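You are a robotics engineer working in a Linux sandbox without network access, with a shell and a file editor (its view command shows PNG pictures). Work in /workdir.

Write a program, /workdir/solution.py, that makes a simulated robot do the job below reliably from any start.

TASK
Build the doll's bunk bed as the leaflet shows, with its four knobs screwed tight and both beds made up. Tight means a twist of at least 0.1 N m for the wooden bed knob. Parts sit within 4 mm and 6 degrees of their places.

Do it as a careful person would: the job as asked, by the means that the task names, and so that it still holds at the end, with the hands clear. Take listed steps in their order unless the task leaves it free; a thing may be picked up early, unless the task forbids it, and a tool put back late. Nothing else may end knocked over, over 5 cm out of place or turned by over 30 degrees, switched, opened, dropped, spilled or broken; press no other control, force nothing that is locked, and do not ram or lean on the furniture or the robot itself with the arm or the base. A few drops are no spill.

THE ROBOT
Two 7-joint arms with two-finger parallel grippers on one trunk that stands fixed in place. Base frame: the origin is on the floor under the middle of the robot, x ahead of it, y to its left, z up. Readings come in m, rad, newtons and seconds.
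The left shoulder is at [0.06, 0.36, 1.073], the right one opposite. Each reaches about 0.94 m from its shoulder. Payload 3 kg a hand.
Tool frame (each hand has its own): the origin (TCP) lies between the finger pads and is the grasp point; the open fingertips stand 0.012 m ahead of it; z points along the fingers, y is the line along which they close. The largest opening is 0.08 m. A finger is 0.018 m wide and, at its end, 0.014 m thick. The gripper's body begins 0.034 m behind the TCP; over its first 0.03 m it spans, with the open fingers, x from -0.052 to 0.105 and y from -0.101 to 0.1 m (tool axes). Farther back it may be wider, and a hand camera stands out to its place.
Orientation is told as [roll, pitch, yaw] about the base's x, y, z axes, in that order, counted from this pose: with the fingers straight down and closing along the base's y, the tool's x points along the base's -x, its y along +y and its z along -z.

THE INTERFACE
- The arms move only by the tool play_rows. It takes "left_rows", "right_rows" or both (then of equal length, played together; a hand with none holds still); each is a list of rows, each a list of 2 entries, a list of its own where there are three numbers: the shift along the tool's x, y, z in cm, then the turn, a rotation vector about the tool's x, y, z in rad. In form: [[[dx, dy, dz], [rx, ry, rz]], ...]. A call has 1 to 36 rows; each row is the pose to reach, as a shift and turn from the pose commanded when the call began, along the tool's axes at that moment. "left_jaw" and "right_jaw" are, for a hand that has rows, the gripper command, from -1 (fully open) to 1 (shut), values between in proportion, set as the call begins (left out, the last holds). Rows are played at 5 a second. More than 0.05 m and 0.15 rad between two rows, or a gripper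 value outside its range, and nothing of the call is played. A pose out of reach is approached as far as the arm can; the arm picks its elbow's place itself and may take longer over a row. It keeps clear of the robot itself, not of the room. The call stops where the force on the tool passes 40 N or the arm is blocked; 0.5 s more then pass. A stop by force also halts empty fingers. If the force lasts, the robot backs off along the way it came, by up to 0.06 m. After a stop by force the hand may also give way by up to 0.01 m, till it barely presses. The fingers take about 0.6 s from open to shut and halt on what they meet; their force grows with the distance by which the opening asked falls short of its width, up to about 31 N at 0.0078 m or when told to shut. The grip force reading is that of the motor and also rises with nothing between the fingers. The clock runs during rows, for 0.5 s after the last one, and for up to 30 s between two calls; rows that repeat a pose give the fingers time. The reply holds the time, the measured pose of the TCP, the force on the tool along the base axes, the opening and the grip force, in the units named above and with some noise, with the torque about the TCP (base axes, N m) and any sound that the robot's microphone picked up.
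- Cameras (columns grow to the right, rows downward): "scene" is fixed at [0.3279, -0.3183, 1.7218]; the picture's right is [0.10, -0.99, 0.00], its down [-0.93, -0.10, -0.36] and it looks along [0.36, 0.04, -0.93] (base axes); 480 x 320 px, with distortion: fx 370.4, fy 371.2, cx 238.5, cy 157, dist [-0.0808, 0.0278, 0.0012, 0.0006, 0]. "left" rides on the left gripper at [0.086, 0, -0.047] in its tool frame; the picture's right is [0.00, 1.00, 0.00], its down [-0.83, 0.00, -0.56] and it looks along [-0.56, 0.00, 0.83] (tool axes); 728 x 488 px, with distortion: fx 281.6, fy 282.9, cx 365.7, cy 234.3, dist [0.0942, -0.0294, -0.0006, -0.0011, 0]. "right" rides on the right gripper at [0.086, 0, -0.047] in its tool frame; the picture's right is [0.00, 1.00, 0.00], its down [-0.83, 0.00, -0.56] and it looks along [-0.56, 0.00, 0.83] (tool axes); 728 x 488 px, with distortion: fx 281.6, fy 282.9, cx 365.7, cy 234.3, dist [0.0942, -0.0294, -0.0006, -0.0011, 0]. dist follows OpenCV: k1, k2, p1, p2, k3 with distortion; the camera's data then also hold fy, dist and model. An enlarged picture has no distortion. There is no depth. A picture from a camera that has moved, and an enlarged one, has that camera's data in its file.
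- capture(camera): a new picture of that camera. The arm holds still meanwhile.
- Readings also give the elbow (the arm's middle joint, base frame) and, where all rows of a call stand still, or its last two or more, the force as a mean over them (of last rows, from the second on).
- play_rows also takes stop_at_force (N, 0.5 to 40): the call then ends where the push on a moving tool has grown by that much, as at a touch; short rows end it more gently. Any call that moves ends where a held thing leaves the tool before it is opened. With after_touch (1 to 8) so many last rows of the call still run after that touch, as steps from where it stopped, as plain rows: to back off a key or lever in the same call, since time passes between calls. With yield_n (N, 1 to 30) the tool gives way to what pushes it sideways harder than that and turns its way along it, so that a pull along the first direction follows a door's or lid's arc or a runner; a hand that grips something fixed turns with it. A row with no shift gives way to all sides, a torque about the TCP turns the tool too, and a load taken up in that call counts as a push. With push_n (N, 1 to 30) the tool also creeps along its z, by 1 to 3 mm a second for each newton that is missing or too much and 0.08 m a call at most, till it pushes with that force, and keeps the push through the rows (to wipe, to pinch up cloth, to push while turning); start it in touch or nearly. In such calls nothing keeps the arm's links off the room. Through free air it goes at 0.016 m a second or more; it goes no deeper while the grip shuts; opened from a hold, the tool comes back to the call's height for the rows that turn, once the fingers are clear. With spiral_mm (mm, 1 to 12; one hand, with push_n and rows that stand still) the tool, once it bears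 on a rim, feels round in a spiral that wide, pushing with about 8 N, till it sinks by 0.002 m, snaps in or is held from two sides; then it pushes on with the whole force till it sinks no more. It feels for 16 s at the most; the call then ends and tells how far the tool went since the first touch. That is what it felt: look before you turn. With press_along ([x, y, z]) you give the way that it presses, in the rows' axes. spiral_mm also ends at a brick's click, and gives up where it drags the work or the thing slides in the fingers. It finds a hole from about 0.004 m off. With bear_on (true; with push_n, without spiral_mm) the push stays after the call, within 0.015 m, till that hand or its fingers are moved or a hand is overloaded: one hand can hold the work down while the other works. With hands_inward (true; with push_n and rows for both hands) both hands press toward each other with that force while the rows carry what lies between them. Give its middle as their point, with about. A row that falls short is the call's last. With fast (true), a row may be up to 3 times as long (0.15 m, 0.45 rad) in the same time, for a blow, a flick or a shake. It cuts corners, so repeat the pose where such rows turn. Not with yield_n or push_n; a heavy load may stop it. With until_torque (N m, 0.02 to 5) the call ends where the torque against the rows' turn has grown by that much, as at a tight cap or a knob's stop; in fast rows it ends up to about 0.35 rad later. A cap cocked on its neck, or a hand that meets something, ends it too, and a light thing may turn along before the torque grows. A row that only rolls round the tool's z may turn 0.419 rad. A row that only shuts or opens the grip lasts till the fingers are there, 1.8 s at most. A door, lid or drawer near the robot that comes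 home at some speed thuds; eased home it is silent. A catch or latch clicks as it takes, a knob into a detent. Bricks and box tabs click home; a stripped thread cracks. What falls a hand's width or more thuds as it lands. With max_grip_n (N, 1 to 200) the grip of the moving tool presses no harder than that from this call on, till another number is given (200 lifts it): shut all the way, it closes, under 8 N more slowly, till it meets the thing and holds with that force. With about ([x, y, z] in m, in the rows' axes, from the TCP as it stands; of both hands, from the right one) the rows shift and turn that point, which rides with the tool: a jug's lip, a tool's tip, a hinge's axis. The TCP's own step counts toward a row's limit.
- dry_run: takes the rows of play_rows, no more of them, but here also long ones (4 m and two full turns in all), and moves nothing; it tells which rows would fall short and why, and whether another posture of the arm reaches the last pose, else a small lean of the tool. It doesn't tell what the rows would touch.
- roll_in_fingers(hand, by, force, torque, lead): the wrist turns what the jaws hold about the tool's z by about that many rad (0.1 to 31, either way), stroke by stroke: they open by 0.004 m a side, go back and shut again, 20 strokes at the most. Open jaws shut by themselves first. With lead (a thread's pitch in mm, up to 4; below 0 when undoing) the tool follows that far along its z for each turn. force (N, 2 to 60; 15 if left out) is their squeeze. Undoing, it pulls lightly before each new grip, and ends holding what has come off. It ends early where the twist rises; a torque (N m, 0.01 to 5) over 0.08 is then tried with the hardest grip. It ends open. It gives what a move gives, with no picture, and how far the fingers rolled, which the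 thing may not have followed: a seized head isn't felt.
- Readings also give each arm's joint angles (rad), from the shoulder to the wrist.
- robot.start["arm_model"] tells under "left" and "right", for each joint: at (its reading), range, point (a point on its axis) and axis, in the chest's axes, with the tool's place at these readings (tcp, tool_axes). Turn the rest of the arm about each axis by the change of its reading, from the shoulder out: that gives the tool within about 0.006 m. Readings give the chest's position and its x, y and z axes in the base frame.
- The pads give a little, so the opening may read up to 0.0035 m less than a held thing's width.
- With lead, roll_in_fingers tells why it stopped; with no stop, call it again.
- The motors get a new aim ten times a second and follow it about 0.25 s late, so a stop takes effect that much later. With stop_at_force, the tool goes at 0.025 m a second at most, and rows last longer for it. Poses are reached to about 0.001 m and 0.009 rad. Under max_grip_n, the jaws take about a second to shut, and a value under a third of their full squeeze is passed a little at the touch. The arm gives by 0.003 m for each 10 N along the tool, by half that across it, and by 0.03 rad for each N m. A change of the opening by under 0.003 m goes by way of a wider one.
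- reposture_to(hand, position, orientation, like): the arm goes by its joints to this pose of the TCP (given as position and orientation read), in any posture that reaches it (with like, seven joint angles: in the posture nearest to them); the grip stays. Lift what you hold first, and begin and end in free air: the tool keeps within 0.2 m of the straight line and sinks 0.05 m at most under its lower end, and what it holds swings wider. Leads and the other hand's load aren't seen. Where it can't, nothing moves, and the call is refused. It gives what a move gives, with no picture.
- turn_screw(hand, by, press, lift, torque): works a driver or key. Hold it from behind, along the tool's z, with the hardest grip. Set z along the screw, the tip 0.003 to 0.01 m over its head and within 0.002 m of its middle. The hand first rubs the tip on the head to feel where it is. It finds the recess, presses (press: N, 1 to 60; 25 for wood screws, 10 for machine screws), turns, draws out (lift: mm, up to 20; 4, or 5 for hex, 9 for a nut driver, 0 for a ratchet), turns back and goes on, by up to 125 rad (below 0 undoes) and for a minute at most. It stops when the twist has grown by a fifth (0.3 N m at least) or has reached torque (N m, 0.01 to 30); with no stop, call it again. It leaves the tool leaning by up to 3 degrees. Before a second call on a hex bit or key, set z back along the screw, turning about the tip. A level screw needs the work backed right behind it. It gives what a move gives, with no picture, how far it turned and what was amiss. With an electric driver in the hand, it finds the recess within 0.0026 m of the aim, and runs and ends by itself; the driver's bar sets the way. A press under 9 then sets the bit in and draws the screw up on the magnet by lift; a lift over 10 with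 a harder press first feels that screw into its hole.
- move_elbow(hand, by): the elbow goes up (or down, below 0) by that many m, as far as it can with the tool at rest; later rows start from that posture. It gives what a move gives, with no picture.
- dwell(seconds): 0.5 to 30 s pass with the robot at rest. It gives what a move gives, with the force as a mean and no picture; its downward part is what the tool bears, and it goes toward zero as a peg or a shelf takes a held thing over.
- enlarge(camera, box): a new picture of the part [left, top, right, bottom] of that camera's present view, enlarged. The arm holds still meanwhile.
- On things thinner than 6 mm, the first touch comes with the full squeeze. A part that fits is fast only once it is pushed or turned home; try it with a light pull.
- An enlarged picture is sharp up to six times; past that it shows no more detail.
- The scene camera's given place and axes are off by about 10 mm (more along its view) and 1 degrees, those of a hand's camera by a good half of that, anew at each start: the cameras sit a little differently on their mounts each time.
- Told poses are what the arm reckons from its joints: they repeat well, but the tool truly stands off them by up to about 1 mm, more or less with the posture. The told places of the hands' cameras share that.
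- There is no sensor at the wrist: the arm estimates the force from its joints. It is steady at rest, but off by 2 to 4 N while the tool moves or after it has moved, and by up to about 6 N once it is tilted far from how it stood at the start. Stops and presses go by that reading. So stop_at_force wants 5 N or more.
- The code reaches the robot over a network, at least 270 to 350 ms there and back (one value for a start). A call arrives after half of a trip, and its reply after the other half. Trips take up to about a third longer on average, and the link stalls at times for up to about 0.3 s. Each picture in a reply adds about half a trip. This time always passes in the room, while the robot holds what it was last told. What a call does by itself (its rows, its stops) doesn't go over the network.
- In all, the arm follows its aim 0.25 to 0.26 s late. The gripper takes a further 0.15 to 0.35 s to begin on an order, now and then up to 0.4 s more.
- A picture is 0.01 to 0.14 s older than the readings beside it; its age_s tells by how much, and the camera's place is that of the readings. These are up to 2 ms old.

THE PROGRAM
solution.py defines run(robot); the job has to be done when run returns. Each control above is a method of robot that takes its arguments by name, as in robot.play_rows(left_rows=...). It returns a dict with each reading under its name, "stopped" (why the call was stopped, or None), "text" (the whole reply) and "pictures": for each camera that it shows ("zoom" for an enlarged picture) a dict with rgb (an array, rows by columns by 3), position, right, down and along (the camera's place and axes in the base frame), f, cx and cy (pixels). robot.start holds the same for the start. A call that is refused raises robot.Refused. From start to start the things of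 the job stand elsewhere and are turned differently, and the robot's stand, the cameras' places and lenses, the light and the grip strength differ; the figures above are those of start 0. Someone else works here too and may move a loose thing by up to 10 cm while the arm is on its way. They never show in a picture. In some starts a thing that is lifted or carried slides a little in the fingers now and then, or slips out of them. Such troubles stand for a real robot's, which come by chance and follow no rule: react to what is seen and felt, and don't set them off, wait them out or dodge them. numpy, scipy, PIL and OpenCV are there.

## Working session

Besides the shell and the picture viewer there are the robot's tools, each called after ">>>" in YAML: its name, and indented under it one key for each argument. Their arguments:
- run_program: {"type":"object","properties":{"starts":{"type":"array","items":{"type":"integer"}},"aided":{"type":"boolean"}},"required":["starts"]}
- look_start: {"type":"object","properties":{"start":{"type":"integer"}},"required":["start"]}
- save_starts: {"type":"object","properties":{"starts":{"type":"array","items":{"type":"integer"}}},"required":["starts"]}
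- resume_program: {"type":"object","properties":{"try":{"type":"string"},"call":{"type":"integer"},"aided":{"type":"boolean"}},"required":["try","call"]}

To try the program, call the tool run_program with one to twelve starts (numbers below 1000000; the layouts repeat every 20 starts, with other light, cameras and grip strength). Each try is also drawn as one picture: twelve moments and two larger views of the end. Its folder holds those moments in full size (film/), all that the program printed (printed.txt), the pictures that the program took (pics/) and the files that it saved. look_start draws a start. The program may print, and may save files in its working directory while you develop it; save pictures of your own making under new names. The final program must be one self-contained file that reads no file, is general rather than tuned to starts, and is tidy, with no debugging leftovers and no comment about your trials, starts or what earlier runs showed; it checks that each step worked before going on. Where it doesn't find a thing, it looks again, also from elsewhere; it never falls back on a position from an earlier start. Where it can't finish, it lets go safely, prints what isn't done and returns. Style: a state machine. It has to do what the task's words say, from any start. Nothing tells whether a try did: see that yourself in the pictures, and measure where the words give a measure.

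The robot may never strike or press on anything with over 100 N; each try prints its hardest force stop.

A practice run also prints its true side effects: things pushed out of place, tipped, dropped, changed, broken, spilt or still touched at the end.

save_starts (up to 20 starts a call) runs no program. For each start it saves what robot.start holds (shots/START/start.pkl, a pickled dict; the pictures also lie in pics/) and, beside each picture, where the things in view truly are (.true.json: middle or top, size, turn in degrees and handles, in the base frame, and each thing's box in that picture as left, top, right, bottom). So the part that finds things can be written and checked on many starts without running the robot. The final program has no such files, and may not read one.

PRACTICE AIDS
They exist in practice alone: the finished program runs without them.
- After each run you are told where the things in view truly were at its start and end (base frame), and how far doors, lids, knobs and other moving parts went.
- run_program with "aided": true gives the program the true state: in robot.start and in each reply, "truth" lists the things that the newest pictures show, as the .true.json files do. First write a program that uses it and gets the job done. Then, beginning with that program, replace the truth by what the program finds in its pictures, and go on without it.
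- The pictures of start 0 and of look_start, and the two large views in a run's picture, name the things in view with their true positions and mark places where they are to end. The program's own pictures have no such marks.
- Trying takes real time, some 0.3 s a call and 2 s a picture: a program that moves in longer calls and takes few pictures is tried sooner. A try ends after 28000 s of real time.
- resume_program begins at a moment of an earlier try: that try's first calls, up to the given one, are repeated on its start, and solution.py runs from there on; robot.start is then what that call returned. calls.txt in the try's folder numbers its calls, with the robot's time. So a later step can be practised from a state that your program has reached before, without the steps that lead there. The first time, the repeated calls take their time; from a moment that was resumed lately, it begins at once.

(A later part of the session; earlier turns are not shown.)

```bash
cd /workdir; cat src/b_vision.py
```

```text
# ---------------------------------------------------------------- colours

# log(red / green) and log(blue / green) of the board, white paint, bare wood and the two pillows
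CHROMAS = np.array([(-0.35, -0.24), (0.04, -0.07), (0.22, -0.37), (-0.36, 0.40), (0.19, 0.21)], np.float32)
# how far each of those five speaks for each colour of a shape
SHOWS_AS = np.zeros((UNKNOWN + 1, 5), np.float32)
SHOWS_AS[[GREEN, WHITE, WOOD, BLUE, PURPLE], range(5)] = 1
SHOWS_AS[[BLUE, PURPLE], WHITE] = 0.3
SHOWS_AS[METAL] = 0.3, 1, 0.3, 0.3, 0.3
SHOWS_AS[CLOTH] = 0, 1, 0.4, 1, 0.7
SHOWS_AS[[HOLE, ROBOT, UNKNOWN]] = 1


def chroma(rgb):
    return np.log((rgb[..., ::2] + 3) / (rgb[..., 1:2] + 3))


def colour_odds(rgb):
    """For each pixel the likelihood of the five chromas; dark pixels are less certain."""
    spread = 0.09 ** 2 + (3.5 / (rgb.mean(-1, keepdims=True) + 3)) ** 2
    odds = np.exp(-((chroma(rgb)[..., None, :] - CHROMAS) ** 2).sum(-1) / (2 * spread))
    return odds / (odds.sum(-1, keepdims=True) + 0.01)


def white_balance(rgb):
    """The gains that give the board its own colour, or None where too little of it shows."""
    pixels = rgb[::4, ::4].reshape(-1, 3)
    cast = chroma(pixels[pixels[:, 1] > 40]) - CHROMAS[GREEN]
    green = np.linalg.norm(cast, axis=1) < 0.18
    if green.sum() < 0.03 * len(pixels):
        return None
    red, blue = np.exp(-np.median(cast[green], axis=0))
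    return np.array([red, 1, blue], np.float32)


# ---------------------------------------------------------------- pictures

class View:
    """A picture without distortion or colour cast, the camera's pose, and what of the robot stands in it."""

    def __init__(self, picture, correction=np.eye(4), gains=1.0, screens=()):
        rgb = np.ascontiguousarray(picture["rgb"])
        lens = np.array([[picture["f"], 0, picture["cx"]], [0, picture.get("fy", picture["f"]), picture["cy"]],
                         [0, 0, 1]], float)
        self.raw_lens = lens, np.array(picture.get("dist", np.zeros(5)), float)
        if "dist" in picture:
            lens = cv2.getOptimalNewCameraMatrix(*self.raw_lens, rgb.shape[1::-1], 0)[0]
            rgb = cv2.undistort(rgb, *self.raw_lens, None, lens)
        self.focus, self.centre = lens.diagonal()[:2], lens[:2, 2]
        rgb = cv2.GaussianBlur(rgb.astype(np.float32), (0, 0), 0.7)
        own_gains = white_balance(rgb)
        self.gains = gains if own_gains is None else own_gains
        self.rgb = rgb * self.gains
        self.size = np.array(rgb.shape[1::-1])
        self.told = shift(*(1000 * np.array(picture["position"])))
        axes = np.column_stack([picture["right"], picture["down"], picture["along"]])
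        self.told[:3, :3] = Rotation.from_matrix(axes).as_matrix()
        self.pose = self.told @ correction
        self.screens = list(screens)
        self._odds = None

    @property
    def odds(self):
        if self._odds is None:
            self._odds = colour_odds(self.rgb)
        return self._odds

    def project(self, points):
        """The pixels of points, and their depths."""
        local = place(inverse(self.pose), points)
        return local[..., :2] / np.maximum(local[..., 2:], 1e-3) * self.focus + self.centre, local[..., 2]

    def raw_pixels(self, points):
        """The pixels of points in the picture as it came."""
        rays = self.rays(self.project(points)[0].clip(0, self.size)) @ self.pose[:3, :3]
        return cv2.projectPoints(rays, np.zeros(3), np.zeros(3), *self.raw_lens)[0].reshape(-1, 2)

    def rays(self, pixels):
        local = np.column_stack([(pixels - self.centre) / self.focus, np.ones(len(pixels))])
        return unit(local @ self.pose[:3, :3].T)

    def holds(self, pixels, margin=3):
        return ((pixels > margin) & (pixels < self.size - 1 - margin)).all(-1)

    def first_hits(self, pixels, things):
        """What the pixels should show: the distance, the thing's number (-1 for none) and the colour."""
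        eye, rays = self.pose[:3, 3], self.rays(pixels)
        distance = np.full(len(rays), np.inf)
        owner, colour = np.full(len(rays), -1), np.full(len(rays), UNKNOWN)
        for number, thing in enumerate([*things, *self.screens]):
            towards = place(thing.pose, thing.model.middle) - eye
            near = np.flatnonzero(np.linalg.norm(np.cross(rays, towards), axis=1) < thing.model.radius)
            if len(near):
                reach, shape = thing.model.cast(place(inverse(thing.pose), eye), rays[near] @ thing.pose[:3, :3])
                first = reach < distance[near]
                near = near[first]
                distance[near], owner[near], colour[near] = reach[first], number, thing.model.colours[shape[first]]
        return distance, owner, colour

    def surprise(self, things, colours):
        """At half size: how much better each of these colours explains a pixel than the things, or failing those its
        wider surroundings, do; and the distance to the things."""
        odds = self.odds[::2, ::2]
        pixels = 2.0 * np.indices(odds.shape[:2])[::-1].reshape(2, -1).T
        distance, _, due = (values.reshape(odds.shape[:2]) for values in self.first_hits(pixels, things))
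        around = cv2.medianBlur(self.rgb[::2, ::2].clip(0, 255).astype(np.uint8), 25).astype(np.float32)
        around = cv2.dilate(colour_odds(around), np.ones((21, 21)))
        usual = (odds * np.where((due == UNKNOWN)[..., None], around, SHOWS_AS[due])).sum(-1)
        usual[due == CLOTH] /= 2
        return (np.log((odds @ SHOWS_AS[colours].T + 0.1) / (usual[..., None] + 0.1)),
                np.minimum(distance, 9999).astype(np.float32))

    def free_of(self, things):
        """A mask of the pixels that none of these things, nor the robot, covers."""
        mask = np.ones(self.size[::-1], np.float32)
        for thing in [*things, *self.screens]:
            for shape in thing.model.shapes:
                pixels, depth = self.project(place(thing.pose, shape.corners))
                if depth.min() > 1:
                    cv2.fillConvexPoly(mask, cv2.convexHull(pixels.clip(-2e4, 2e4).astype(np.int32)), 0)
        return mask


def resample(image, pixels):
    return cv2.remap(image, pixels.clip(-9, 9999).astype(np.float32), None, cv2.INTER_LINEAR)


# ---------------------------------------------------------------- fitting a model to the edges in a picture

def outline(view, scene, things, spacing=5.0):
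    """Points on the borders of things that should show as a change of colour.

    Returns the points, their outward normals in the picture, and the colours inside and outside.
    """
    samples = []
    for thing in things:
        for shape in thing.model.shapes:
            corners = place(thing.pose, shape.corners)
            pixels, depth = view.project(corners)
            if depth.min() < 15:
                continue
            start = cv2.convexHull(pixels.astype(np.float32), returnPoints=False).ravel()
            end = np.roll(start, -1)
            lengths = np.linalg.norm(pixels[end] - pixels[start], axis=1)
            along = np.arange(spacing / 2, lengths.sum(), spacing)
            side = np.searchsorted(np.cumsum(lengths), along)
            a, b = start[side], end[side]
            share = 1 - (np.cumsum(lengths)[side] - along) / lengths[side]
            share = share / depth[b] / ((1 - share) / depth[a] + share / depth[b])
            normals = unit(pixels[b] - pixels[a])[:, ::-1] * (1, -1)
            samples.append(np.column_stack([corners[a] + share[:, None] * (corners[b] - corners[a]), normals,
                                            np.tile((shape.colour, scene.index(thing)), (len(a), 1))]))
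    samples = np.vstack(samples) if samples else np.zeros((0, 7))
    samples = samples[view.holds(view.project(samples[:, :3])[0], 5)]
    points, normals, (colour, owner) = samples[:, :3], samples[:, 3:5], samples[:, 5:].T.astype(int)
    pixels = view.project(points)[0]
    _, inner_owner, inner = view.first_hits(pixels - 1.2 * normals, scene)
    outer, beyond = (view.first_hits(pixels + k * normals, scene)[2] for k in (1.2, 3.5))
    keep = (inner_owner == owner) & (inner == colour) & (outer == beyond) & ~np.isin(outer, (ROBOT, HOLE))
    keep &= outer != colour
    return points[keep], normals[keep], inner[keep], outer[keep]


def match_edges(view, points, normals, inner, outer, reach):
    """Seeks the likeliest edge within reach of each outline point.

    Returns its offset in pixels, the trust in it, and whether the colours at the point speak against an edge there.
    """
    pixels, depth = view.project(points)
    spread = np.clip(reach * view.focus[0] / depth, 1.5, 24)[:, None]
    steps = np.arange(-int(2 * spread.max()) - 5, int(2 * spread.max()) + 6)
    line = pixels[:, None] + steps[None, :, None] * normals[:, None]
    sideways = normals[:, None, ::-1] * (1.5, -1.5)
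    rgb = sum(resample(view.rgb, line + k * sideways) for k in (-1, 0, 1)) / 3
    odds = colour_odds(rgb)
    like_inner, like_outer = (np.einsum("nsk,nk->ns", odds, SHOWS_AS[c]) for c in (inner, outer))
    like_outer = np.where((outer == UNKNOWN)[:, None], 1 - 0.6 * like_inner, like_outer)
    light = rgb.mean(-1)

    def at(values, offset):
        return values[:, 4 + offset:len(steps) - 4 + offset]

    def side(values, sign):
        return (at(values, 2 * sign) + at(values, 3 * sign)) / 2

    before, jump, after = (np.linalg.norm(at(rgb, k + 1) - at(rgb, k - 1), axis=-1) for k in (-1, 0, 1))
    agrees = np.where((inner == HOLE)[:, None], side(light, -1) < 0.85 * side(light, 1), side(like_inner, -1))
    trust = agrees * side(like_outer, 1) * jump / (jump + 3 + 0.04 * at(light, 0))
    denied = np.minimum(agrees, side(like_outer, 1))[:, len(steps) // 2 - 4] < 0.1
    trust *= (jump >= before) & (jump > after) & at(view.holds(line), 0)
    best = (trust * np.exp(-0.5 * (steps[4:-4] / spread) ** 2)).argmax(1)
    before, jump, after, trust = (v[np.arange(len(best)), best] for v in (before, jump, after, trust))
    offset = steps[4:-4][best] + np.clip((after - before) / (2 * (2 * jump - before - after) + 1e-6), -0.5, 0.5)
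    return offset, trust, denied


ON_A_LEVEL = (20, 20, 0, 0, 0, 10)


def fit(views, scene, things, freedom=ON_A_LEVEL, reach=3.0, pivot=None):
    """Moves things, as one body, onto their edges in the views.

    freedom is how far they may be off, along and about the pivot's axes (mm and degrees; by default the base's
    axes at the first thing). Returns the share of the expected outline that was found, a half if none is in view.
    """
    scene = scene + [thing for thing in things if thing not in scene]
    pivot = shift(*things[0].pose[:3, 3]) if pivot is None else pivot
    held_at = [inverse(pivot) @ thing.pose for thing in things]
    freedom, step, support = np.array(freedom, float), np.zeros(6), 0.5
    for reach in np.geomspace(reach, 0.4, 5):
        moved, rows = pivot @ nudge(step), []
        for view in views:
            points, normals, inner, outer = outline(view, scene, things)
            if len(points) < 5:
                continue
            offset, trust, denied = match_edges(view, points, normals, inner, outer, reach)
            pixels, depth = view.project(points)
            across = np.column_stack([normals, -(normals * (pixels - view.centre) / view.focus).sum(1)])
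            pixel_size = depth / view.focus[0] / np.linalg.norm(across, axis=1)
            across = unit(across) @ view.pose[:3, :3].T
            lever = np.radians(np.cross(points - moved[:3, 3], across))
            rows.append(np.column_stack([across @ pivot[:3, :3], lever @ pivot[:3, :3], offset * pixel_size,
                                         trust, np.hypot(0.5 * pixel_size, 0.2), denied]))
        if not rows:
            break
        rows = np.vstack(rows)
        slopes, (gap, trust, noise, denied) = rows[:, :6] * freedom, rows[:, 6:].T
        change = np.zeros(6)
        for tolerance in np.geomspace(reach, reach / 4, 4):
            weight = trust / (3 * noise) ** 2 / (1 + ((gap - slopes @ change) / (tolerance + noise)) ** 2) ** 2
            change = np.linalg.solve(slopes.T @ (weight[:, None] * slopes) + np.eye(6),
                                     slopes.T @ (weight * gap) - step / np.maximum(freedom, 1e-9))
        step = step + change * freedom
        found = (trust > 0.2) & (np.abs(gap - slopes @ change) < 3 * noise)
        support = (np.where(found, 1, 0.6 * (1 - denied)).sum() + 2) / (len(gap) + 4)
        for thing, local in zip(things, held_at):
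            thing.pose = pivot @ nudge(step) @ local
    return support


def colours_on(views, scene, thing, points):
    """The colours that points of a thing show in those views in which they are not hidden, and the colours due."""
    scene = [thing] + [other for other in scene if other is not thing]
    points, shown, due = place(thing.pose, points), [], []
    for view in views:
        pixels = view.project(points)[0]
        distance, owner, colour = view.first_hits(pixels, scene)
        seen = view.holds(pixels) & (owner == 0) & (distance > np.linalg.norm(points - view.pose[:3, 3], axis=1) - 1.5)
        shown.append(resample(view.rgb, pixels[None])[0, seen])
        due.append(colour[seen])
    return np.vstack(shown), np.concatenate(due)


def likeness(views, scene, thing):
    """How far a thing shows the colours that it should, from 0 to 1."""
    shown, due = colours_on(views, scene, thing, thing.model.points[::7])
    return (colour_odds(shown) * SHOWS_AS[due]).sum() / (len(due) + 10)


# ---------------------------------------------------------------- searching for a model

CELL = 2.0
FRINGE = 60


class Plan:
    """The views as seen from above, level by level, over a rectangle about a level pose."""

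    def __init__(self, views, pose, half_size, known=()):
        self.views, self.pose = views, pose
        cells = [int(half / CELL) + FRINGE for half in half_size]
        self.grid = np.stack(np.meshgrid(*(CELL * np.arange(-n, n + 1) for n in cells)), -1)
        self.masks = [view.free_of(known) for view in views]
        self.layers = {}

    def layer(self, height, colour, absent):
        """How well the views agree that this colour is, or that it is not, at each place of a level."""
        key = height, colour
        if key not in self.layers:
            points = place(self.pose, np.dstack([self.grid, np.full(self.grid.shape[:2], height)]))
            likes, seen = [], []
            for view, mask in zip(self.views, self.masks):
                pixels = view.project(points)[0]
                seen.append(resample(mask, pixels))
                likes.append(resample(view.odds @ SHOWS_AS[colour], pixels))
            likes, seen = np.array(likes), np.array(seen)
            present = ((likes * seen).sum(0) + 0.004) / (seen.sum(0) + 0.01)
            self.layers[key] = present, np.maximum((1 - likes) * seen, 0.5 * (1 - seen)).max(0)
        return self.layers[key][absent]


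def template(model, rest):
    """Groups of points that should, and that should not, show a colour where the model rests like this."""
    def from_above(points):
        origins = place(inverse(rest), np.column_stack([points[:, :2], np.full(len(points), 500)]))
        distance, shape = model.cast(origins, np.tile(-rest[2, :3], (len(points), 1)))
        return 500 - distance, np.where(np.isfinite(distance), model.colours[shape], UNKNOWN)

    def few(points, count):
        return points[np.random.default_rng(0).permutation(len(points))[:count]]

    groups = []
    for colour in sorted(set(model.colours) - {HOLE, METAL}):
        inside = [s.surface(4.0) + 1.5 * unit(s.corners.mean(0) - s.surface(4.0)) for s in model.shapes
                  if s.colour == colour]
        inside = few(place(rest, np.vstack(inside)), 4000)
        inside = inside[np.unique(np.round(inside / 4), axis=0, return_index=True)[1]]
        inside = inside[from_above(inside)[1] == colour]
        if len(inside) < 20:
            continue
        groups.append((few(inside, 70), colour, False))
        around = inside + 7 * np.column_stack([unit(np.random.default_rng(1).normal(size=(len(inside), 2))),
                                               np.zeros(len(inside))])
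        beside = [from_above(around + (x, y, 0))[1] != colour for x in (-2, 2) for y in (-2, 2)]
        groups.append((few(around[np.all(beside, axis=0)], 50), colour, True))
    return groups


def search(plan, model, rest=np.eye(4), headings=(0, 360), count=4):
    """The best few poses of a model on the plan, as (score, pose)."""
    groups = template(model, rest)
    extent = max(np.linalg.norm(points[:, :2], axis=1).max() for points, _, _ in groups)
    grid = plan.grid[FRINGE:-FRINGE, FRINGE:-FRINGE]
    rows, columns = grid.shape[:2]
    best, best_heading = np.zeros((rows, columns), np.float32), np.zeros((rows, columns))
    for angle in np.arange(*headings, np.degrees(4.0 / extent)):
        score = np.ones((rows, columns), np.float32)
        for points, colour, absent in groups:
            total = np.zeros((rows, columns), np.float32)
            for x, y, z in place(turn(z=angle), points):
                i, j = FRINGE + round(y / CELL), FRINGE + round(x / CELL)
                total += plan.layer(5 * round(z / 5), colour, absent)[i:i + rows, j:j + columns]
            score *= total / len(points)
        best_heading[score > best] = angle
        best = np.maximum(best, score)
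    found = []
    for _ in range(count):
        i, j = np.unravel_index(best.argmax(), best.shape)
        found.append((float(best[i, j]) ** (2 / len(groups)),
                      plan.pose @ shift(*grid[i, j]) @ turn(z=best_heading[i, j]) @ rest))
        cv2.circle(best, (int(j), int(i)), int(np.clip(extent, 14, 24) / CELL), 0, -1)
    return found


def best_match(views, scene, model, plan, rest=np.eye(4), headings=(0, 360), freedom=ON_A_LEVEL):
    """The pose on the plan at which both colours and edges fit a model best, as (quality, support, pose)."""
    matches = []
    for score, pose in search(plan, model, rest, headings):
        thing = Thing(model, pose)
        support = fit(views, scene, [thing], freedom, reach=4)
        matches.append((score * support, support, thing.pose))
    return max(matches, key=lambda match: match[0])


VOXEL = 3.0


class Traces:
    """Voxel by voxel, how far the views speak for the colours of a part that the known things do not explain."""

    LOW, HIGH = np.array([-470, -210, -12]), np.array([470, 260, 200])

    def __init__(self, views, scene, pose, model):
        self.pose, self.model, self.random = pose, model, np.random.default_rng(0)
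        colours = model.colours[model.distance(model.points).argmin(1)]
        some = self.random.permutation(np.flatnonzero(~np.isin(colours, (HOLE, METAL))))[:120]
        self.points = model.points[some] - model.middle
        self.arms = np.sqrt((self.points ** 2).sum(1, keepdims=True) - self.points ** 2).max(0)
        colours, self.channels = np.unique(colours[some], return_inverse=True)
        self.main = np.bincount(self.channels).argmax()
        halo = self.random.choice(model.points, 600) + 7 * unit(self.random.normal(size=(600, 3)))
        self.halo = halo[model.distance(halo).min(1) > 3.5][:80] - model.middle
        self.grid = np.stack(np.meshgrid(*map(np.arange, self.LOW, self.HIGH, [VOXEL] * 3), indexing="ij"), -1)
        voxels = place(pose, self.grid).reshape(len(self.grid), -1, 3)
        evidence, hidden = 0, True
        for view in views:
            surprise, distance = view.surprise(scene, colours)
            pixels = view.project(voxels)[0] / 2
            seen = resample(distance, pixels) > np.linalg.norm(voxels - view.pose[:3, 3], axis=-1) - VOXEL / 2
            evidence = evidence + np.atleast_3d(resample(surprise, pixels)) * seen[..., None] / len(views)
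            hidden = hidden & ~seen
        self.evidence = (evidence - hidden[..., None]).reshape(*self.grid.shape[:3], -1)

    def values(self, poses, points, channels):
        cells = (points @ poses[..., :3, :3].swapaxes(-1, -2) + poses[..., None, :3, 3] - self.LOW) / VOXEL + 0.5
        cells = cells.astype(int).clip(0, np.array(self.grid.shape[:3]) - 1)
        return self.evidence[cells[..., 0], cells[..., 1], cells[..., 2], channels]

    def scores(self, poses, every=1):
        """How well the part would fill the traces, with its middle at these poses on the grid."""
        on = self.values(poses, self.points[::every], self.channels[::every])
        return on.mean(-1) - 0.7 * np.maximum(self.values(poses, self.halo[::every], self.main), 0).mean(-1)

    def score(self, pose):
        return self.scores(inverse(self.pose) @ pose @ shift(*self.model.middle))

    def search(self, rests, count=10, tries=80000, climbers=300):
        """The best few poses: the part is tossed on the traces at random, and the best throws are improved."""
        random, weights = self.random, np.maximum(self.evidence[..., self.main], 1e-3).ravel().astype(float) ** 2
        spots = self.grid.reshape(-1, 3)[random.choice(len(weights), tries, p=weights / weights.sum())]
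        poses = (nudge(np.column_stack([spots, np.outer(random.uniform(0, 360, tries), Z)]))
                 @ nudge(random.normal(0, (0, 0, 0, 20, 20, 0), (tries, 6))) @ random.choice(rests, tries))
        on_spot = random.choice(self.points[self.channels == self.main], tries)
        poses[:, :3, 3] = spots - np.einsum("nij,nj->ni", poses[:, :3, :3], on_spot)
        poses = poses[self.scores(poses, 3).argsort()[-climbers:]]
        for spread in np.geomspace(10, 1, 24):
            steps = random.normal(0, spread, (climbers, 16, 6)) * random.integers(0, 2, (climbers, 16, 6))
            steps[:, 0] = 0
            poses = poses[:, None] @ nudge(steps * (1, 1, 1, *np.degrees(1 / self.arms)))
            poses = poses[np.arange(climbers), self.scores(poses).argmax(1)]
        found, corners = [], self.model.corners
        for pose in self.pose @ poses[np.argsort(-self.scores(poses))] @ shift(*-self.model.middle):
            if len(found) < count and all(np.abs(place(pose @ twin, corners) - place(other, corners)).max() > 8
                                          for other in found for twin in self.model.twins):
                found.append(pose)
        return found


def find_lying(views, scene, kind, plan):
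    """The pose of a part that lies on the board or, failing that, in any way on or beside things; or None."""
    level = []
    for rest in kind.rests:
        quality, support, pose = best_match(views, scene, kind.model, plan, rest, kind.headings(rest))
        bonus = 0.05 if rest[2, 2] > 0.99 else 0        # in doubt, it stands the right way up
        level.append((quality + 2 * bonus, support + bonus, pose))
        if quality > 0.7 and support > 0.9:
            break
    quality, support, pose = max(level, key=lambda match: match[0])
    if quality > 0.55 and support > 0.85:
        return pose
    traces = Traces(views, scene, plan.pose, kind.model)

    def judged(guess):
        part = Thing(kind.model, guess)
        return rated(fit(views, scene, [part], (10, 10, 6, 12, 12, 12), reach=5), part)

    def rated(support, part):
        return (support - 0.5) * likeness(views, scene, part) * (traces.score(part.pose) > 0.15), part.pose

    matches = [judged(guess) for guess in traces.search([np.eye(4), *kind.rests])]
    middle = max(matches, key=lambda match: match[0])[1] @ shift(*kind.model.middle)
    matches += [judged(middle @ turn(*axis * angle) @ shift(*-kind.model.middle))
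                for axis, size in zip(np.eye(3), traces.arms) for angle in np.degrees([-4, 4] / size)]
    quality, pose = max(*matches, rated(support + 0.03, Thing(kind.model, pose)), key=lambda match: match[0])
    return settled(kind, pose, plan.pose[2, 3]) if quality > 0.24 else None


def settled(kind, pose, level):
    """The pose in which a part lies on a level, if that is hardly different; otherwise the pose as it is."""
    model = kind.model
    for rest, twin in itertools.product(kind.rests, model.twins):
        lying = shift(*place(pose, model.middle)[:2], level) @ model.resting(
            towards_z((pose @ twin)[:3, :3] @ rest[2, :3]) @ shift(*-pose[:3, 3]) @ pose)
        if np.abs(place(lying, model.corners) - place(pose, model.corners)).max() < 4.5:
            return lying
    return pose


def patterning(views, scene, mattress):
    """Above 0 where the top of a mattress shows its pattern, below 0 where it shows plain."""
    points = mattress.model.points
    colours = chroma(colours_on(views, scene, mattress, points[points[:, 2] > points[:, 2].max() - 0.1])[0])
    if not len(colours):
        return 0
    return (np.linalg.norm(colours - np.median(colours, axis=0), axis=1) > 0.15).sum() - 0.07 * len(colours)


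def search_board(views):
    """The rough pose of the green board, its x along its length and its y away from the robot; and a score."""
    cell = 15.0
    grid = np.stack(np.meshgrid(np.arange(0, 1300, cell), np.arange(-1000, 1000, cell)), -1)
    offsets = np.stack(np.meshgrid(*[np.arange(-35, 36) * cell] * 2), -1)
    kernels = []
    for angle in range(-90, 90, 5):
        beyond = (np.abs(offsets @ turn(z=angle)[:2, :2]) - BOARD_HALF).max(-1)
        kernels.append((angle, (beyond < 0).astype(np.float32), ((beyond > 15) & (beyond < 100)).astype(np.float32)))
    best = (-np.inf, None)
    for height in range(500, 1000, 15):
        points = np.dstack([grid, np.full(grid.shape[:2], height)])
        green, seen = 0, 0
        for view in views:
            pixels = view.project(points)[0]
            green = green + resample(view.odds[..., GREEN] * (view.rgb[..., 1] > 25), pixels)
            seen = seen + view.holds(pixels).astype(np.float32)
        for angle, inside, around in kernels:
            score = (cv2.filter2D(green - 0.1 * seen, -1, inside, borderType=cv2.BORDER_CONSTANT)
                     - 2 * cv2.filter2D(green, -1, around, borderType=cv2.BORDER_CONSTANT)) / inside.sum()
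            i, j = np.unravel_index(score.argmax(), score.shape)
            if score[i, j] > best[0]:
                best = score[i, j], shift(*grid[i, j], height) @ turn(z=angle)
    score, pose = best
    return score, pose if pose[:2, 1] @ pose[:2, 3] > 0 else pose @ turn(z=180)


def calibrate(sightings, frame_pose):
    """The camera's true place on its mount, and the pose of the lower frame that it saw.

    Each sighting is a view and the pose that the frame seemed to have in it.
    """
    marks = np.array([(x, y, z) for x, y in CORNERS for z in (20, 40)], float)
    seen = [place(inverse(view.pose) @ pose, marks) for view, pose in sightings]

    def unpack(x):
        return nudge(x[:6]), frame_pose @ shift(*x[6:9]) @ turn(z=x[9])

    def misfit(x):
        correction, pose = unpack(x)
        errors = [x[:6] / (8, 8, 8, 0.8, 0.8, 0.8) / 4]
        for (view, _), there in zip(sightings, seen):
            here = place(inverse(view.told @ correction) @ pose, marks)
            errors.append(200 * (unit(here) - unit(there)).ravel())
        return np.concatenate(errors)

    result = least_squares(misfit, np.zeros(10), loss="soft_l1")
    return *unpack(result.x), np.sqrt(np.mean(result.fun[6:] ** 2))
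```

```bash
cd /workdir; cat src/z_dev.py; cat dev/x5.py; cat dev/ks3.py; cat dev/end.py; cat dev/tw3.py; cat dev/ed.py; cat lg.sh
```

```text
# ======================================================== development only
import pickle, time, os, sys, traceback
np.set_printoptions(precision=1, suppress=True, linewidth=220)
KINDS={k.name:k for k in (BOARD,LOWER_FRAME,UPPER_FRAME,MATTRESS,BLUE_PILLOW,PURPLE_PILLOW,POST,KNOB,LADDER,GUARD_RAIL)}
rotation_vector=lambda p: steps_to(np.eye(4),p)[3:]
BP=shift(647,-222.5,729)@turn(z=-45)
def rel(p,base=None):
    q=inverse(BP if base is None else base)@p; return np.r_[q[:3,3],rotation_vector(q)]
LOG=open('log.txt','w'); TRUTH=open('truth.pkl','wb'); DEV={'n':0,'job':None,'pic':0,'fit':0,'truth':None}
def log(*a): print(*a,file=LOG,flush=True)
def pack(t): 
    if t is None: return None
    name=t.kind.name if t.kind else next(('H',k.name) for k in KINDS.values() if k.holder is t.model)
    return (name,t.pose)
def pstep(s): return LEAFLET.index(s) if s in LEAFLET else (s.kind.name,s.place)
def ustep(s): return LEAFLET[s] if isinstance(s,int) else Step(KINDS[s[0]],BOARD,s[1])
def dump(job,state):
    things=[job.board]+job.standing+([job.part] if job.part and job.part not in job.standing else [])
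    ix=lambda t: None if t is None else things.index(t)
    d=dict(state=state,things=[pack(t) for t in things],holder=[ix(t.holder) if t else None for t in things],holders=[ix(t) for t in job.holders],loose=[ix(t) for t in job.loose],built=[ix(t) for t in job.built],
       part=ix(job.part),steps=[pstep(s) for s in job.steps],slack=[(ix(k),pstep(s)) for k,s in job.slack_knobs],placed=[(ix(k),pstep(s)) for k,s in job.placed],grip=job.grip,move=None if job.move is None else dict(job.move.__dict__),
       corr=job.right.correction,gains=job.right.gains,readings={k:v for k,v in job.right.readings.items() if k not in('pictures','truth')},tries=job.tries,n=DEV['n'],extra={k:v for k,v in job.__dict__.items() if isinstance(v,(int,float,bool,str))})
    return d
def restore(job,d):
    T=[Thing(KINDS[n[1]].holder,p) if isinstance(n,tuple) else Thing(KINDS[n].model,p,KINDS[n]) for n,p in d['things']]
    for t,h in zip(T,d['holder']): t.holder=None if h is None else T[h]
    job.board=T[0]; job.holders,job.loose,job.built=([T[i] for i in d[k]] for k in('holders','loose','built'))
    job.part=None if d['part'] is None else T[d['part']]; job.steps=[ustep(s) for s in d['steps']]; job.slack_knobs=[(T[k],ustep(s)) for k,s in d['slack']]
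    job.placed=[(T[k],ustep(s)) for k,s in d.get('placed',[])]
    job.grip=d['grip']; job.move=None if d['move'] is None else Move(**{'skew':np.eye(4),**d['move']}); job.right.correction=d['corr']; job.right.gains=d['gains']; job.__dict__.update(d['extra']); DEV['n']=d['n']
_call=Arm.call
def call(self,control,**a):
    DEV['n']+=1
    try: r=_call(self,control,**a)
    except Trouble as e: log('   REFUSED',e); raise
    tr=''
    if 'truth' in r:
        T=DEV['truth']=r['truth']; T=T['things'] if isinstance(T,dict) else T; job=DEV['job']
        pickle.dump((DEV['n'],r.get('t'),T),TRUTH); TRUTH.flush()
        if job.grip is not None and self is job.right and control=='capture':
            c=place(self.pose@job.grip,job.part.model.middle); sz=np.ptp(job.part.model.corners,axis=0).max()
            C=[x for x in T if 'centre' in x and abs(1000*max(x['size'])-sz)<4]
            if C:
                x=min(C,key=lambda x:np.linalg.norm(1000*np.array(x['centre'])-c))
                log('      TRUE held',x['name'],'off in tool',(1000*np.array(x['centre'])-c)@self.pose[:3,:3],'tilt',x.get('tilt'),'yaw',x.get('yaw'))
        if job.slack_knobs and job.steps[0].kind is not KNOB:
            def near(name):
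                C=[x for x in T if name in x['name'] and 'centre' in x]
                return min(C,key=lambda x:np.linalg.norm(1000*np.array(x['centre'][:2])-self.pose[:2,3]))['yaw'] if C else np.nan
            tr='post/knob %.0f/%.0f fr %.0f'%(near('post')-near('upper'),(near('knob')-near('upper')+180)%360-180,near('upper'))
    if control not in('capture','enlarge'):
        ex=[l[:150] for l in r['text'].split('\n') if not l.startswith(('stops so far','left_','right_','chest','t:','right joints','left joints','stopped')) and l.strip()]
        rows=a.get(self.side+'_rows',[])
        log(f"   #{DEV['n']} t={r.get('t')} {self.side[0]} {control if control!='play_rows' else len(rows)}",{k:(round(v,2) if isinstance(v,float) else v) for k,v in a.items() if not k.endswith('rows') and k!='press_along'},rel(self.pose)[:3],'wr',round(self.attitude(self.pose)[2]),'q7',r[self.side+'_joint angles'][6],'w',round(self.opening,1),'g',r[self.side+'_finger_force'],'F',r[self.side+'_ft_force'],'Tz',r[self.side+'_torque'][2],tr,(r['stopped'] or '')[:130],ex or '')
    return r
Arm.call=call
_view=Arm.view
def view(self,picture):
    v=_view(self,picture); v.n=DEV['n']; v.raw=picture; v.tool=self.pose; v.opening=self.opening
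    pickle.dump(dict(pic={**picture,'rgb':cv2.imencode('.png',picture['rgb'])[1]},tool=self.pose,opening=self.opening,truth=DEV['truth']),open(f'v{v.n:03d}.pkl','wb'))
    return v
Arm.view=view
def mark(v,scene,things):
    im=getattr(v,'drawn',None)
    if im is None: im=v.drawn=np.ascontiguousarray(v.rgb.clip(0,255).astype(np.uint8))
    o=outline(v,scene+[x for x in things if x not in scene],things)
    if len(o[0]):
        off,tr,den=match_edges(v,*o,0.4)
        for p,d,w,x in zip(v.project(o[0])[0],off,tr,den):
            cv2.circle(im,tuple(np.round(p*16).astype(int)),12,(0,255,0) if w>0.2 and abs(d)<1.5 else (255,0,0) if x else (255,255,0),-1,cv2.LINE_AA,4)
    cv2.imwrite(f'v{v.n:03d}.jpg',im[::-1,::-1,::-1])
_fit=fit
def fit(views,scene,things,*a,**k):
    p0=things[0].pose; s=_fit(views,scene,things,*a,**k)
    if things[0].kind:
        who=sys._getframe(1).f_code.co_name; t=things[0]; job=DEV['job']
        log(f'      fit {who} {t.kind.name} v{[v.n for v in views]} sup {s:.2f}',rel(t.pose),'moved',rel(t.pose,p0))
        if len(views)<3:
            for v in views: mark(v,scene,things)
    return s
_fh=Job.follow_held
def follow_held(self,views):
    g=self.grip; s=_fh(self,views); c=self.part.model.middle
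    log(f'      held {self.part.kind.name} v{[v.n for v in views]} sup {s:.2f}',rel(self.part.pose),'slid',place(self.grip,c)-place(g,c),rotation_vector(self.grip@inverse(g)))
    v=views[0]; scr=v.screens.pop(); mark(v,self.scene,[self.part]); v.screens.append(scr); return s
Job.follow_held=follow_held
_bm=best_match
def best_match(views,scene,model,plan,*a,**k):
    r=_bm(views,scene,model,plan,*a,**k)
    log('      match',next((x.name for x in KINDS.values() if x.model is model),'composite'),round(r[0],2),round(r[1],2),rel(r[2])); return r
_fl=find_lying
def find_lying(views,scene,kind,plan):
    p=_fl(views,scene,kind,plan); log('      lying',kind.name,None if p is None else rel(p)); return p
_cal=calibrate
def calibrate(*a):
    r=_cal(*a); log('      calibrate',rel(r[0],np.eye(4)),rel(r[1]),round(r[2],2)); return r
RESUME=None; STOP=None
def run(robot):
    start=robot.start
    class R:
        Refused=robot.Refused
        def __getattr__(s,k): return getattr(robot,k)
    r=R(); d=None
    if RESUME and start.get('t',1)>0:
        d=pickle.load(open(RESUME,'rb')); r.start={**d['readings'],**{k:v for k,v in start.items() if k!='pictures'},'pictures':{}}
    job=DEV['job']=Job(r)
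    if d: restore(job,d)
    for name in 'find_board calibrate_camera survey choose approach grasp carry align seat run_down release check tighten_knobs recover give_up finish inspect clear_way'.split():
        if not hasattr(job,name): continue
        def wrap(f,name):
            def g():
                log(f"== {name} after call {DEV['n']} step {job.steps[0].kind.name if job.steps else None}/{len(job.steps)} cpu {time.process_time():.0f}")
                if job.built: pickle.dump(dump(job,name),open(f"s{DEV['n']:03d}_{name}.pkl",'wb'))
                if STOP and STOP(job,name): return None
                try: return f()
                except Trouble as e: log('TROUBLE',e); raise
            g.__name__=name; return g
        setattr(job,name,wrap(getattr(job,name),name))
    if d: job.find_board_,job.find_board=job.find_board,getattr(job,d['state'])
    try: job.run()
    except Exception: log(traceback.format_exc()); raise
    print('t',job.right.readings['t'],'calls',DEV['n'],'cpu',round(time.process_time()))
STOP=lambda job,name: job.right.readings["t"]>TLIM
_init=Job.__init__
def init(self,robot):
    _init(self,robot); x=float(robot.start['pictures']['scene']['position'][0]) if robot.start['pictures'] else 0
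    rng=DEV['rng']=np.random.default_rng(int(abs(x)*1e5)+SEED)
    DEV['off']={id(LEAFLET[int(rng.integers(7,11))]):(rng.uniform(0,360),rng.uniform(2.3,3.3))}; DEV['tw']=True
Job.__init__=init
_seat=Job.seat
def seat(self):
    o=DEV['off'].pop(id(self.step),None)
    if o: log('OFFSET',np.round(o,1)); self.move_bed(shift(*place(turn(z=o[0]),(o[1],0,0))))
    return _seat(self)
Job.seat=seat
_ch=Job.choose
def choose(self):
    if self.steps and self.step.kind is BLUE_PILLOW and DEV.pop('tw',None):
        self.park(self.right); q=self.right.readings['right_joint angles']; self.right.untwist(); log('UNTWIST',q,self.right.readings['right_joint angles'])
    return _ch(self)
Job.choose=choose
import re,glob,sys,numpy as np,collections
def vec(s): return np.array([float(x) for x in s.split()])
pos=lambda x: vec(re.search(r'\} \[(.*?)\]',x).group(1))
C=collections.Counter(); R=[]
for f in sorted(f for p in sys.argv[1:] for f in glob.glob(f'runs/{p}_*/log.txt')):
    L=open(f).read().split('\n')
    for i,l in enumerate(L):
        if l.startswith('== seat'):
            name=re.search(r'step (.*?)/',l).group(1); j=i+1
            while not L[j].startswith('==') and j<len(L)-1: j+=1
            calls=[x for x in L[i:j] if x.startswith('   #')]; tr=any('TROUBLE' in x for x in L[i:j])
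            if not calls or pos(calls[0])[2]<25: continue
            C[name,'spiral' if any('spiral' in x for x in calls) else 'press' if any('push_n' in x for x in calls) else 'direct','FAIL' if tr else 'ok']+=1
            if name=='knob' and f[5:8]>='025':
                k=i
                while not L[k].startswith('== grasp'): k-=1
                g=[x for x in L[k:i] if 'max_grip_n' in x][0]
                sl=sum(vec(re.search(r'slid \[(.*?)\]',x).group(1)) for x in L[k:i] if 'slid' in x)
                nxt=[x for x in L[j:j+3] if x.startswith('   #')][:1] if 'run_down' in L[j] else []
                R.append((f[5:16],calls[0].split()[0],[round(float(pos(c)[2]-pos(g)[2]-sl[2]),1) for c in calls],'stroke',[round(float(pos(c)[2]-pos(g)[2]-sl[2]),1) for c in nxt],'slid',round(sl[2],1),'FAIL'*tr))
for k in sorted(C): print(k,C[k])
for r in sorted(R,key=lambda r:-r[2][0]): print(*r)
import sys,glob,pickle,numpy as np
def load(d):
    f=open(d+'/truth.pkl','rb'); L=[]
    try:
        while True: L.append(pickle.load(f))
    except EOFError: pass
    return L
if __name__=='__main__':
  for d in sorted(glob.glob(f'/workdir/runs/{sys.argv[1]}_*')):
    L=load(d); last={}
    for n,t,T in L[-40:]:
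        for x in T:
            if 'centre' in x: last[(x['name'],tuple(np.round(np.array(x['centre'])/0.05).astype(int)))]=x
    T=list(last.values()); fr=[x for x in T if 'upper' in x['name']][-1]
    g=[l for l in open(d+'/log.txt') if 'max_grip_n\': 200' in l][0].split(' g ')[1].split()[0]
    print(d[-7:],'grip',g,'frame',fr['yaw'],'posts',[x['yaw']-fr['yaw'] for x in T if 'post' in x['name']],'knobs',[x['yaw']-fr['yaw'] for x in T if 'knob' in x['name']])
import sys,re,glob
for f in sorted(glob.glob(f'/workdir/runs/{sys.argv[1]}*/log.txt')):
    L=[l for l in open(f) if l.startswith('   #')]
    for i,l in enumerate(L):
        if 'roll_in_fingers' in l:
            seq=[]
            for j in (8,7,6,5,4,3,1,0):
                m=re.search(r'post/knob (\S+)/(\S+) fr (\S+)',L[i-j]); seq.append('%s/%s'%m.group(1,2) if m else '?')
            F=re.search(r'F \[.*?, .*?, (.*?)\]',L[i-5]).group(1); g=re.search(r' g (\S+)',L[i-5]).group(1); Tz=re.search(r'Tz (\S+)',L[i-4]).group(1)
            z=[re.search(r'\] wr',L[i-j]) and re.search(r'(\S+)\s*\] wr',L[i-j]).group(1) for j in (6,5,4)]
            print(f[23:25],l.split()[0],l.split()[2],' '.join(seq),'Fz',F,'g',g,'Tz',Tz,'z',*z,'rose' if 'rose to the torque' in l else l[-90:].strip())
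A,B,C,D,Z='/workdir/src/a_models.py','/workdir/src/b_vision.py','/workdir/src/c_arms.py','/workdir/src/d_job.py','/workdir/src/z_dev.py'
def sub(f,a,b):
    s=open(f).read(); assert s.count(a)==1,(f,a,s.count(a)); open(f,'w').write(s.replace(a,b))
def span(f,a,b,new):
    s=open(f).read(); assert s.count(a)==1,(a,s.count(a)); i=s.index(a); j=len(s) if b is None else s.index(b,i); open(f,'w').write(s[:i]+new+s[j:])
#!/bin/bash
# lg.sh run from to  : compact log between call numbers
awk -v a=$2 -v b=$3 '/after call/{n=$5} /^   #/{n=substr($1,2)+0} n>=a && n<=b' runs/$1/log.txt | sed -e "s/ q7 [-0-9.]*//; s/'//g; s/  */ /g; s/ cpu.*//; s/after call //; s/right_//; s/fit follow_//" | cut -c1-${4:-200}
```

```bash
cd /workdir; python dev/end.py 025; python dev/tw3.py 025
```

```text
start64 grip 22.8 frame -46.0 posts [-4.0, 0.0, -1.0, -1.0] knobs [-66.0, -64.0, -12.0, 11.0]
start65 grip 29.9 frame -45.0 posts [4.0, -1.0, -1.0, -5.0] knobs [192.0, -73.0, -82.0, 42.0]
start66 grip 30.2 frame -51.0 posts [-1.0, -4.0, -1.0, -1.0] knobs [-65.0, 115.0, -80.0, 62.0]
start67 grip 36.3 frame -48.0 posts [-5.0, -1.0, 0.0, 0.0] knobs [-37.0, -76.0, -71.0, 59.0]
start68 grip 32.1 frame -46.0 posts [-1.0, -1.0, -1.0, -1.0] knobs [-57.0, -76.0, -67.0, 66.0]
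start69 grip 20.8 frame -48.0 posts [-4.0, -4.0, 0.0, -3.0] knobs [-102.0, -83.0, 39.0, 16.0]
start70 grip 23.4 frame -50.0 posts [-4.0, -5.0, -4.0, 0.0] knobs [230.0, 160.0, -27.0, -72.0]
start71 grip 29.1 frame -47.0 posts [0.0, -5.0, 0.0, 0.0] knobs [-59.0, -88.0, -15.0, -8.0]
start72 grip 26.4 frame -47.0 posts [-2.0, 0.0, -1.0, 0.0] knobs [-57.0, -75.0, -76.0, 62.0]
start73 grip 25.9 frame -47.0 posts [3.0, 1.0, 0.0, -2.0] knobs [-60.0, -74.0, -71.0, 64.0]
start74 grip 35.9 frame -46.0 posts [-3.0, 0.0, 0.0, 0.0] knobs [-59.0, -78.0, -68.0, -1.0]
start75 grip 30.7 frame -48.0 posts [0.0, 0.0, 1.0, 0.0] knobs [-64.0, -84.0, -82.0, 57.0]
64 #318 r -6/-59 5/4 0/-1 0/-1 0/-62 0/-62 0/-62 1/-63 Fz 6.7 g 23.1 Tz 0.27 z 148.4 147.7 145.6 rose
64 #349 r -4/-60 6/9 -1/3 0/3 0/-62 -1/-63 0/-62 0/-65 Fz 8.4 g 22.4 Tz 0.17 z 148.7 148.2 145.4 rose
64 #388 l -4/-9 -3/44 -3/39 -3/39 -4/-12 -4/-12 -4/-12 -4/-12 Fz 7.5 g 22.9 Tz 0.17 z 149.1 148.7 145.7 rose
64 #418 l -5/12 5/92 0/86 0/87 0/13 0/13 -1/12 -1/11 Fz 7.2 g 22.8 Tz 0.04 z 149.2 149. 146.4 rose
65 #323 r -5/-74 5/4 -1/-2 -1/-2 -1/-80 -1/-80 -1/-80 -1/-74 Fz 8.5 g 30.0 Tz -0.13 z 149. 148.8 146.9 rose
65 #354 r -5/-149 -4/-82 -6/-88 -6/-88 -6/-167 -6/-167 -6/-167 -6/-168 Fz 9.1 g 29.4 Tz 0.02 z 148.4 147.9 146.8 rose
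65 #393 l -6/42 5/122 4/117 4/117 4/42 4/42 5/42 5/42 Fz 7.3 g 29.6 Tz 0.31 z 149.3 148.7 146.7 rose
65 #423 l -5/-71 5/3 0/-3 0/-3 0/-82 0/-82 -1/-82 0/-82 Fz 8.4 g 30.1 Tz 0.27 z 149. 148.9 147.3 rose
66 #296 r -6/123 2/-171 -4/-177 -4/-178 -4/118 -4/118 -4/118 -4/116 Fz 7.3 g 29.7 Tz 0.01 z 147.6 147.3 145.1 rose
66 #327 r -5/-63 5/12 1/7 1/7 -1/-64 -1/-64 -1/-64 -1/-64 Fz 3.8 g 30.0 Tz -0.06 z 149.2 147.2 145.9 rose
66 #366 l -6/63 5/138 0/133 0/133 -1/62 -1/62 0/63 0/62 Fz 9.9 g 30.2 Tz -0.04 z 149.2 148.9 146.1 rose
66 #397 l -6/-68 5/10 -1/4 -1/4 -1/-80 -1/-80 -1/-80 -1/-80 Fz 11.0 g 30.1 Tz 0.27 z 149. 148.9 146.9 rose
67 #327 r -5/-70 5/5 -1/0 -1/0 -1/-75 -1/-75 -1/-75 -1/-76 Fz 9.2 g 23.2 Tz -0.11 z 149.3 148.9 146.7 rose
67 #359 r -5/-29 5/52 0/46 0/47 0/-38 0/-38 0/-38 0/-38 Fz 7.1 g 24.1 Tz 0.15 z 149.4 149.1 147.4 rose
67 #398 l -6/72 -4/135 -6/130 -5/130 -5/60 -5/60 -5/60 -4/59 Fz 7.2 g 20.9 Tz 0.11 z 149.1 148.6 146.7 rose
67 #429 l -5/-69 6/6 0/0 0/0 0/-70 0/-70 0/-69 0/-71 Fz 5.7 g 23.4 Tz 0.16 z 149.6 148.7 147.1 rose
68 #308 r -4/-73 6/6 0/0 0/0 0/-75 0/-75 0/-75 0/-76 Fz 6.4 g 25.0 Tz -0.1 z 148.3 147.9 145.5 rose
68 #340 r -5/-47 5/31 -1/26 -1/26 -1/-53 -1/-53 -1/-53 -1/-57 Fz 7.2 g 25.3 Tz -0.02 z 148.8 148.4 146.1 rose
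68 #379 l -6/71 5/134 0/129 0/129 0/67 0/67 0/68 0/66 Fz 9.5 g 21.9 Tz 0.09 z 148.9 148.7 145.7 rose
68 #409 l -5/-67 5/5 0/-1 0/-1 0/-64 0/-64 0/-64 0/-66 Fz 8.1 g 23.5 Tz 0.21 z 148.6 148.4 145.9 rose
69 #289 r -5/-84 -5/-83 -5/-83 -5/-83 -5/-83 -5/-83 -5/-83 -5/-83 Fz 8.0 g 20.6 Tz -0.03 z 148.4 147.7 143.8 rose
69 #321 r -6/-100 0/-37 -3/-42 -3/-42 -3/-99 -3/-100 -3/-100 -3/-103 Fz 7.8 g 21.0 Tz 0.04 z 148. 147.5 145.5 rose
69 #360 l -4/37 -3/87 -5/82 -5/82 -5/39 -5/39 -5/39 -4/40 Fz 8.0 g 21.1 Tz 0.42 z 149.1 149. 145.5 rose
69 #390 l -6/13 5/91 -1/85 -1/86 -1/17 -1/17 -1/17 0/16 Fz 8.1 g 20.7 Tz 0.51 z 149.1 148.8 145.9 rose
71 #304 r -5/-90 -3/-42 -5/-47 -6/-48 -5/-89 -5/-89 -5/-89 -5/-89 Fz 8.7 g 29.4 Tz 0.17 z 148.3 148.2 145. rose
71 #335 r -5/-65 5/8 0/3 0/3 0/-61 0/-61 0/-61 0/-59 Fz 7.8 g 28.7 Tz 0.32 z 148.6 147.6 145.8 rose
71 #374 l -5/-8 5/72 0/67 0/67 0/-15 0/-15 0/-15 0/-16 Fz 5.3 g 28.5 Tz 0.39 z 148.3 148.3 146.9 rose
71 #404 l -6/4 5/84 0/79 0/79 0/-6 0/-6 0/-5 0/-8 Fz 7.3 g 29.3 Tz 0.12 z 148.9 148.7 147. rose
72 #293 r -4/-68 6/6 0/0 0/0 0/-72 0/-72 0/-72 0/-75 Fz 6.0 g 25.7 Tz -0.04 z 149.5 148.9 146.5 rose
72 #325 r -5/-47 5/32 0/27 0/27 0/-54 0/-54 0/-54 0/-57 Fz 6.1 g 25.7 Tz 0.13 z 149.9 149.9 147.7 rose
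72 #364 l -6/69 4/133 -2/128 -2/128 -2/65 -2/65 -1/65 -1/62 Fz 8.3 g 26.0 Tz 0.28 z 150.6 150.4 146.8 rose
72 #394 l -6/-73 5/5 -1/-1 -1/-1 -1/-72 -1/-72 -1/-72 -1/-76 Fz 5.1 g 26.1 Tz -0.11 z 149.9 149.2 146.6 rose
73 #305 r -5/-76 5/4 1/-2 1/-2 1/-70 0/-71 1/-70 0/-75 Fz 10.2 g 26.0 Tz 0.2 z 148.8 148.6 145.9 rose
73 #337 r -5/-56 4/8 -1/3 -1/3 -1/-58 -1/-58 -1/-58 -1/-60 Fz 9.8 g 26.4 Tz 0.32 z 148.8 148.7 146. rose
73 #376 l -5/66 5/134 3/129 3/129 3/66 3/66 3/66 3/64 Fz 8.3 g 26.2 Tz 0.1 z 149.3 148.4 146. rose
73 #406 l -5/-67 5/5 0/-1 0/-1 0/-70 0/-70 0/-69 0/-71 Fz 8.7 g 26.0 Tz -0.16 z 148.7 148.6 145.8 rose
74 #307 r -5/-80 5/-1 -1/-7 0/-7 0/-78 -1/-79 0/-78 0/-78 Fz 7.5 g 24.9 Tz 0.02 z 149.3 148.3 146.3 rose
74 #339 r -5/-57 6/8 0/3 0/3 0/-56 0/-56 0/-56 0/-58 Fz 7.6 g 21.7 Tz 0.24 z 149.4 149.2 146.4 rose
74 #378 l -5/-58 3/-1 -4/-7 -4/-7 -3/-65 -3/-65 -3/-66 -3/-68 Fz 6.7 g 21.7 Tz 0.13 z 149.1 148.8 146.6 rose
74 #408 l -5/3 5/84 0/78 0/78 1/0 0/-1 0/-1 0/-1 Fz 5.8 g 24.3 Tz 0.06 z 149.7 149.3 147.4 rose
75 #305 r -5/-73 4/6 -1/0 -1/0 -1/-83 0/-82 0/-82 0/-84 Fz 9.7 g 31.7 Tz -0.06 z 149.1 148.9 147.3 rose
75 #337 r -5/-53 5/10 0/5 0/5 0/-62 0/-62 0/-62 0/-64 Fz 10.2 g 31.1 Tz -0.17 z 149. 148.8 146.6 rose
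75 #376 l -5/53 5/133 0/127 0/127 0/57 0/57 0/57 0/57 Fz 7.5 g 31.1 Tz -0.29 z 149.4 148.9 146.8 rose
75 #407 l -6/-82 5/-2 1/-8 1/-8 1/-83 1/-83 0/-83 0/-83 Fz 4.6 g 31.4 Tz -0.1 z 149.8 149.3 147.5 rose
```

```bash
cd /workdir; grep -n "ladder does not go in" runs/02*/log.txt runs/019*/log.txt | head -20; python dev/ks3.py 025 | head -16
```

```text
runs/022_start13/log.txt:336:TROUBLE the ladder does not go in
runs/022_start13/log.txt:358:TROUBLE the ladder does not go in
runs/022_start13/log.txt:380:TROUBLE the ladder does not go in
runs/022_start13/log.txt:402:TROUBLE the ladder does not go in
runs/022_start14/log.txt:313:TROUBLE the ladder does not go in
runs/022_start14/log.txt:335:TROUBLE the ladder does not go in
runs/022_start14/log.txt:356:TROUBLE the ladder does not go in
('blue pillow', 'direct', 'ok') 12
('guard rail', 'direct', 'ok') 8
('guard rail', 'press', 'ok') 2
('guard rail', 'spiral', 'ok') 1
('knob', 'direct', 'ok') 40
('knob', 'press', 'ok') 4
('knob', 'spiral', 'FAIL') 9
('knob', 'spiral', 'ok') 4
('ladder', 'direct', 'ok') 8
('ladder', 'press', 'ok') 2
('ladder', 'spiral', 'ok') 1
('mattress', 'direct', 'ok') 23
('post', 'direct', 'ok') 42
('post', 'press', 'ok') 5
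('post', 'spiral', 'ok') 1
('purple pillow', 'direct', 'ok') 11
```

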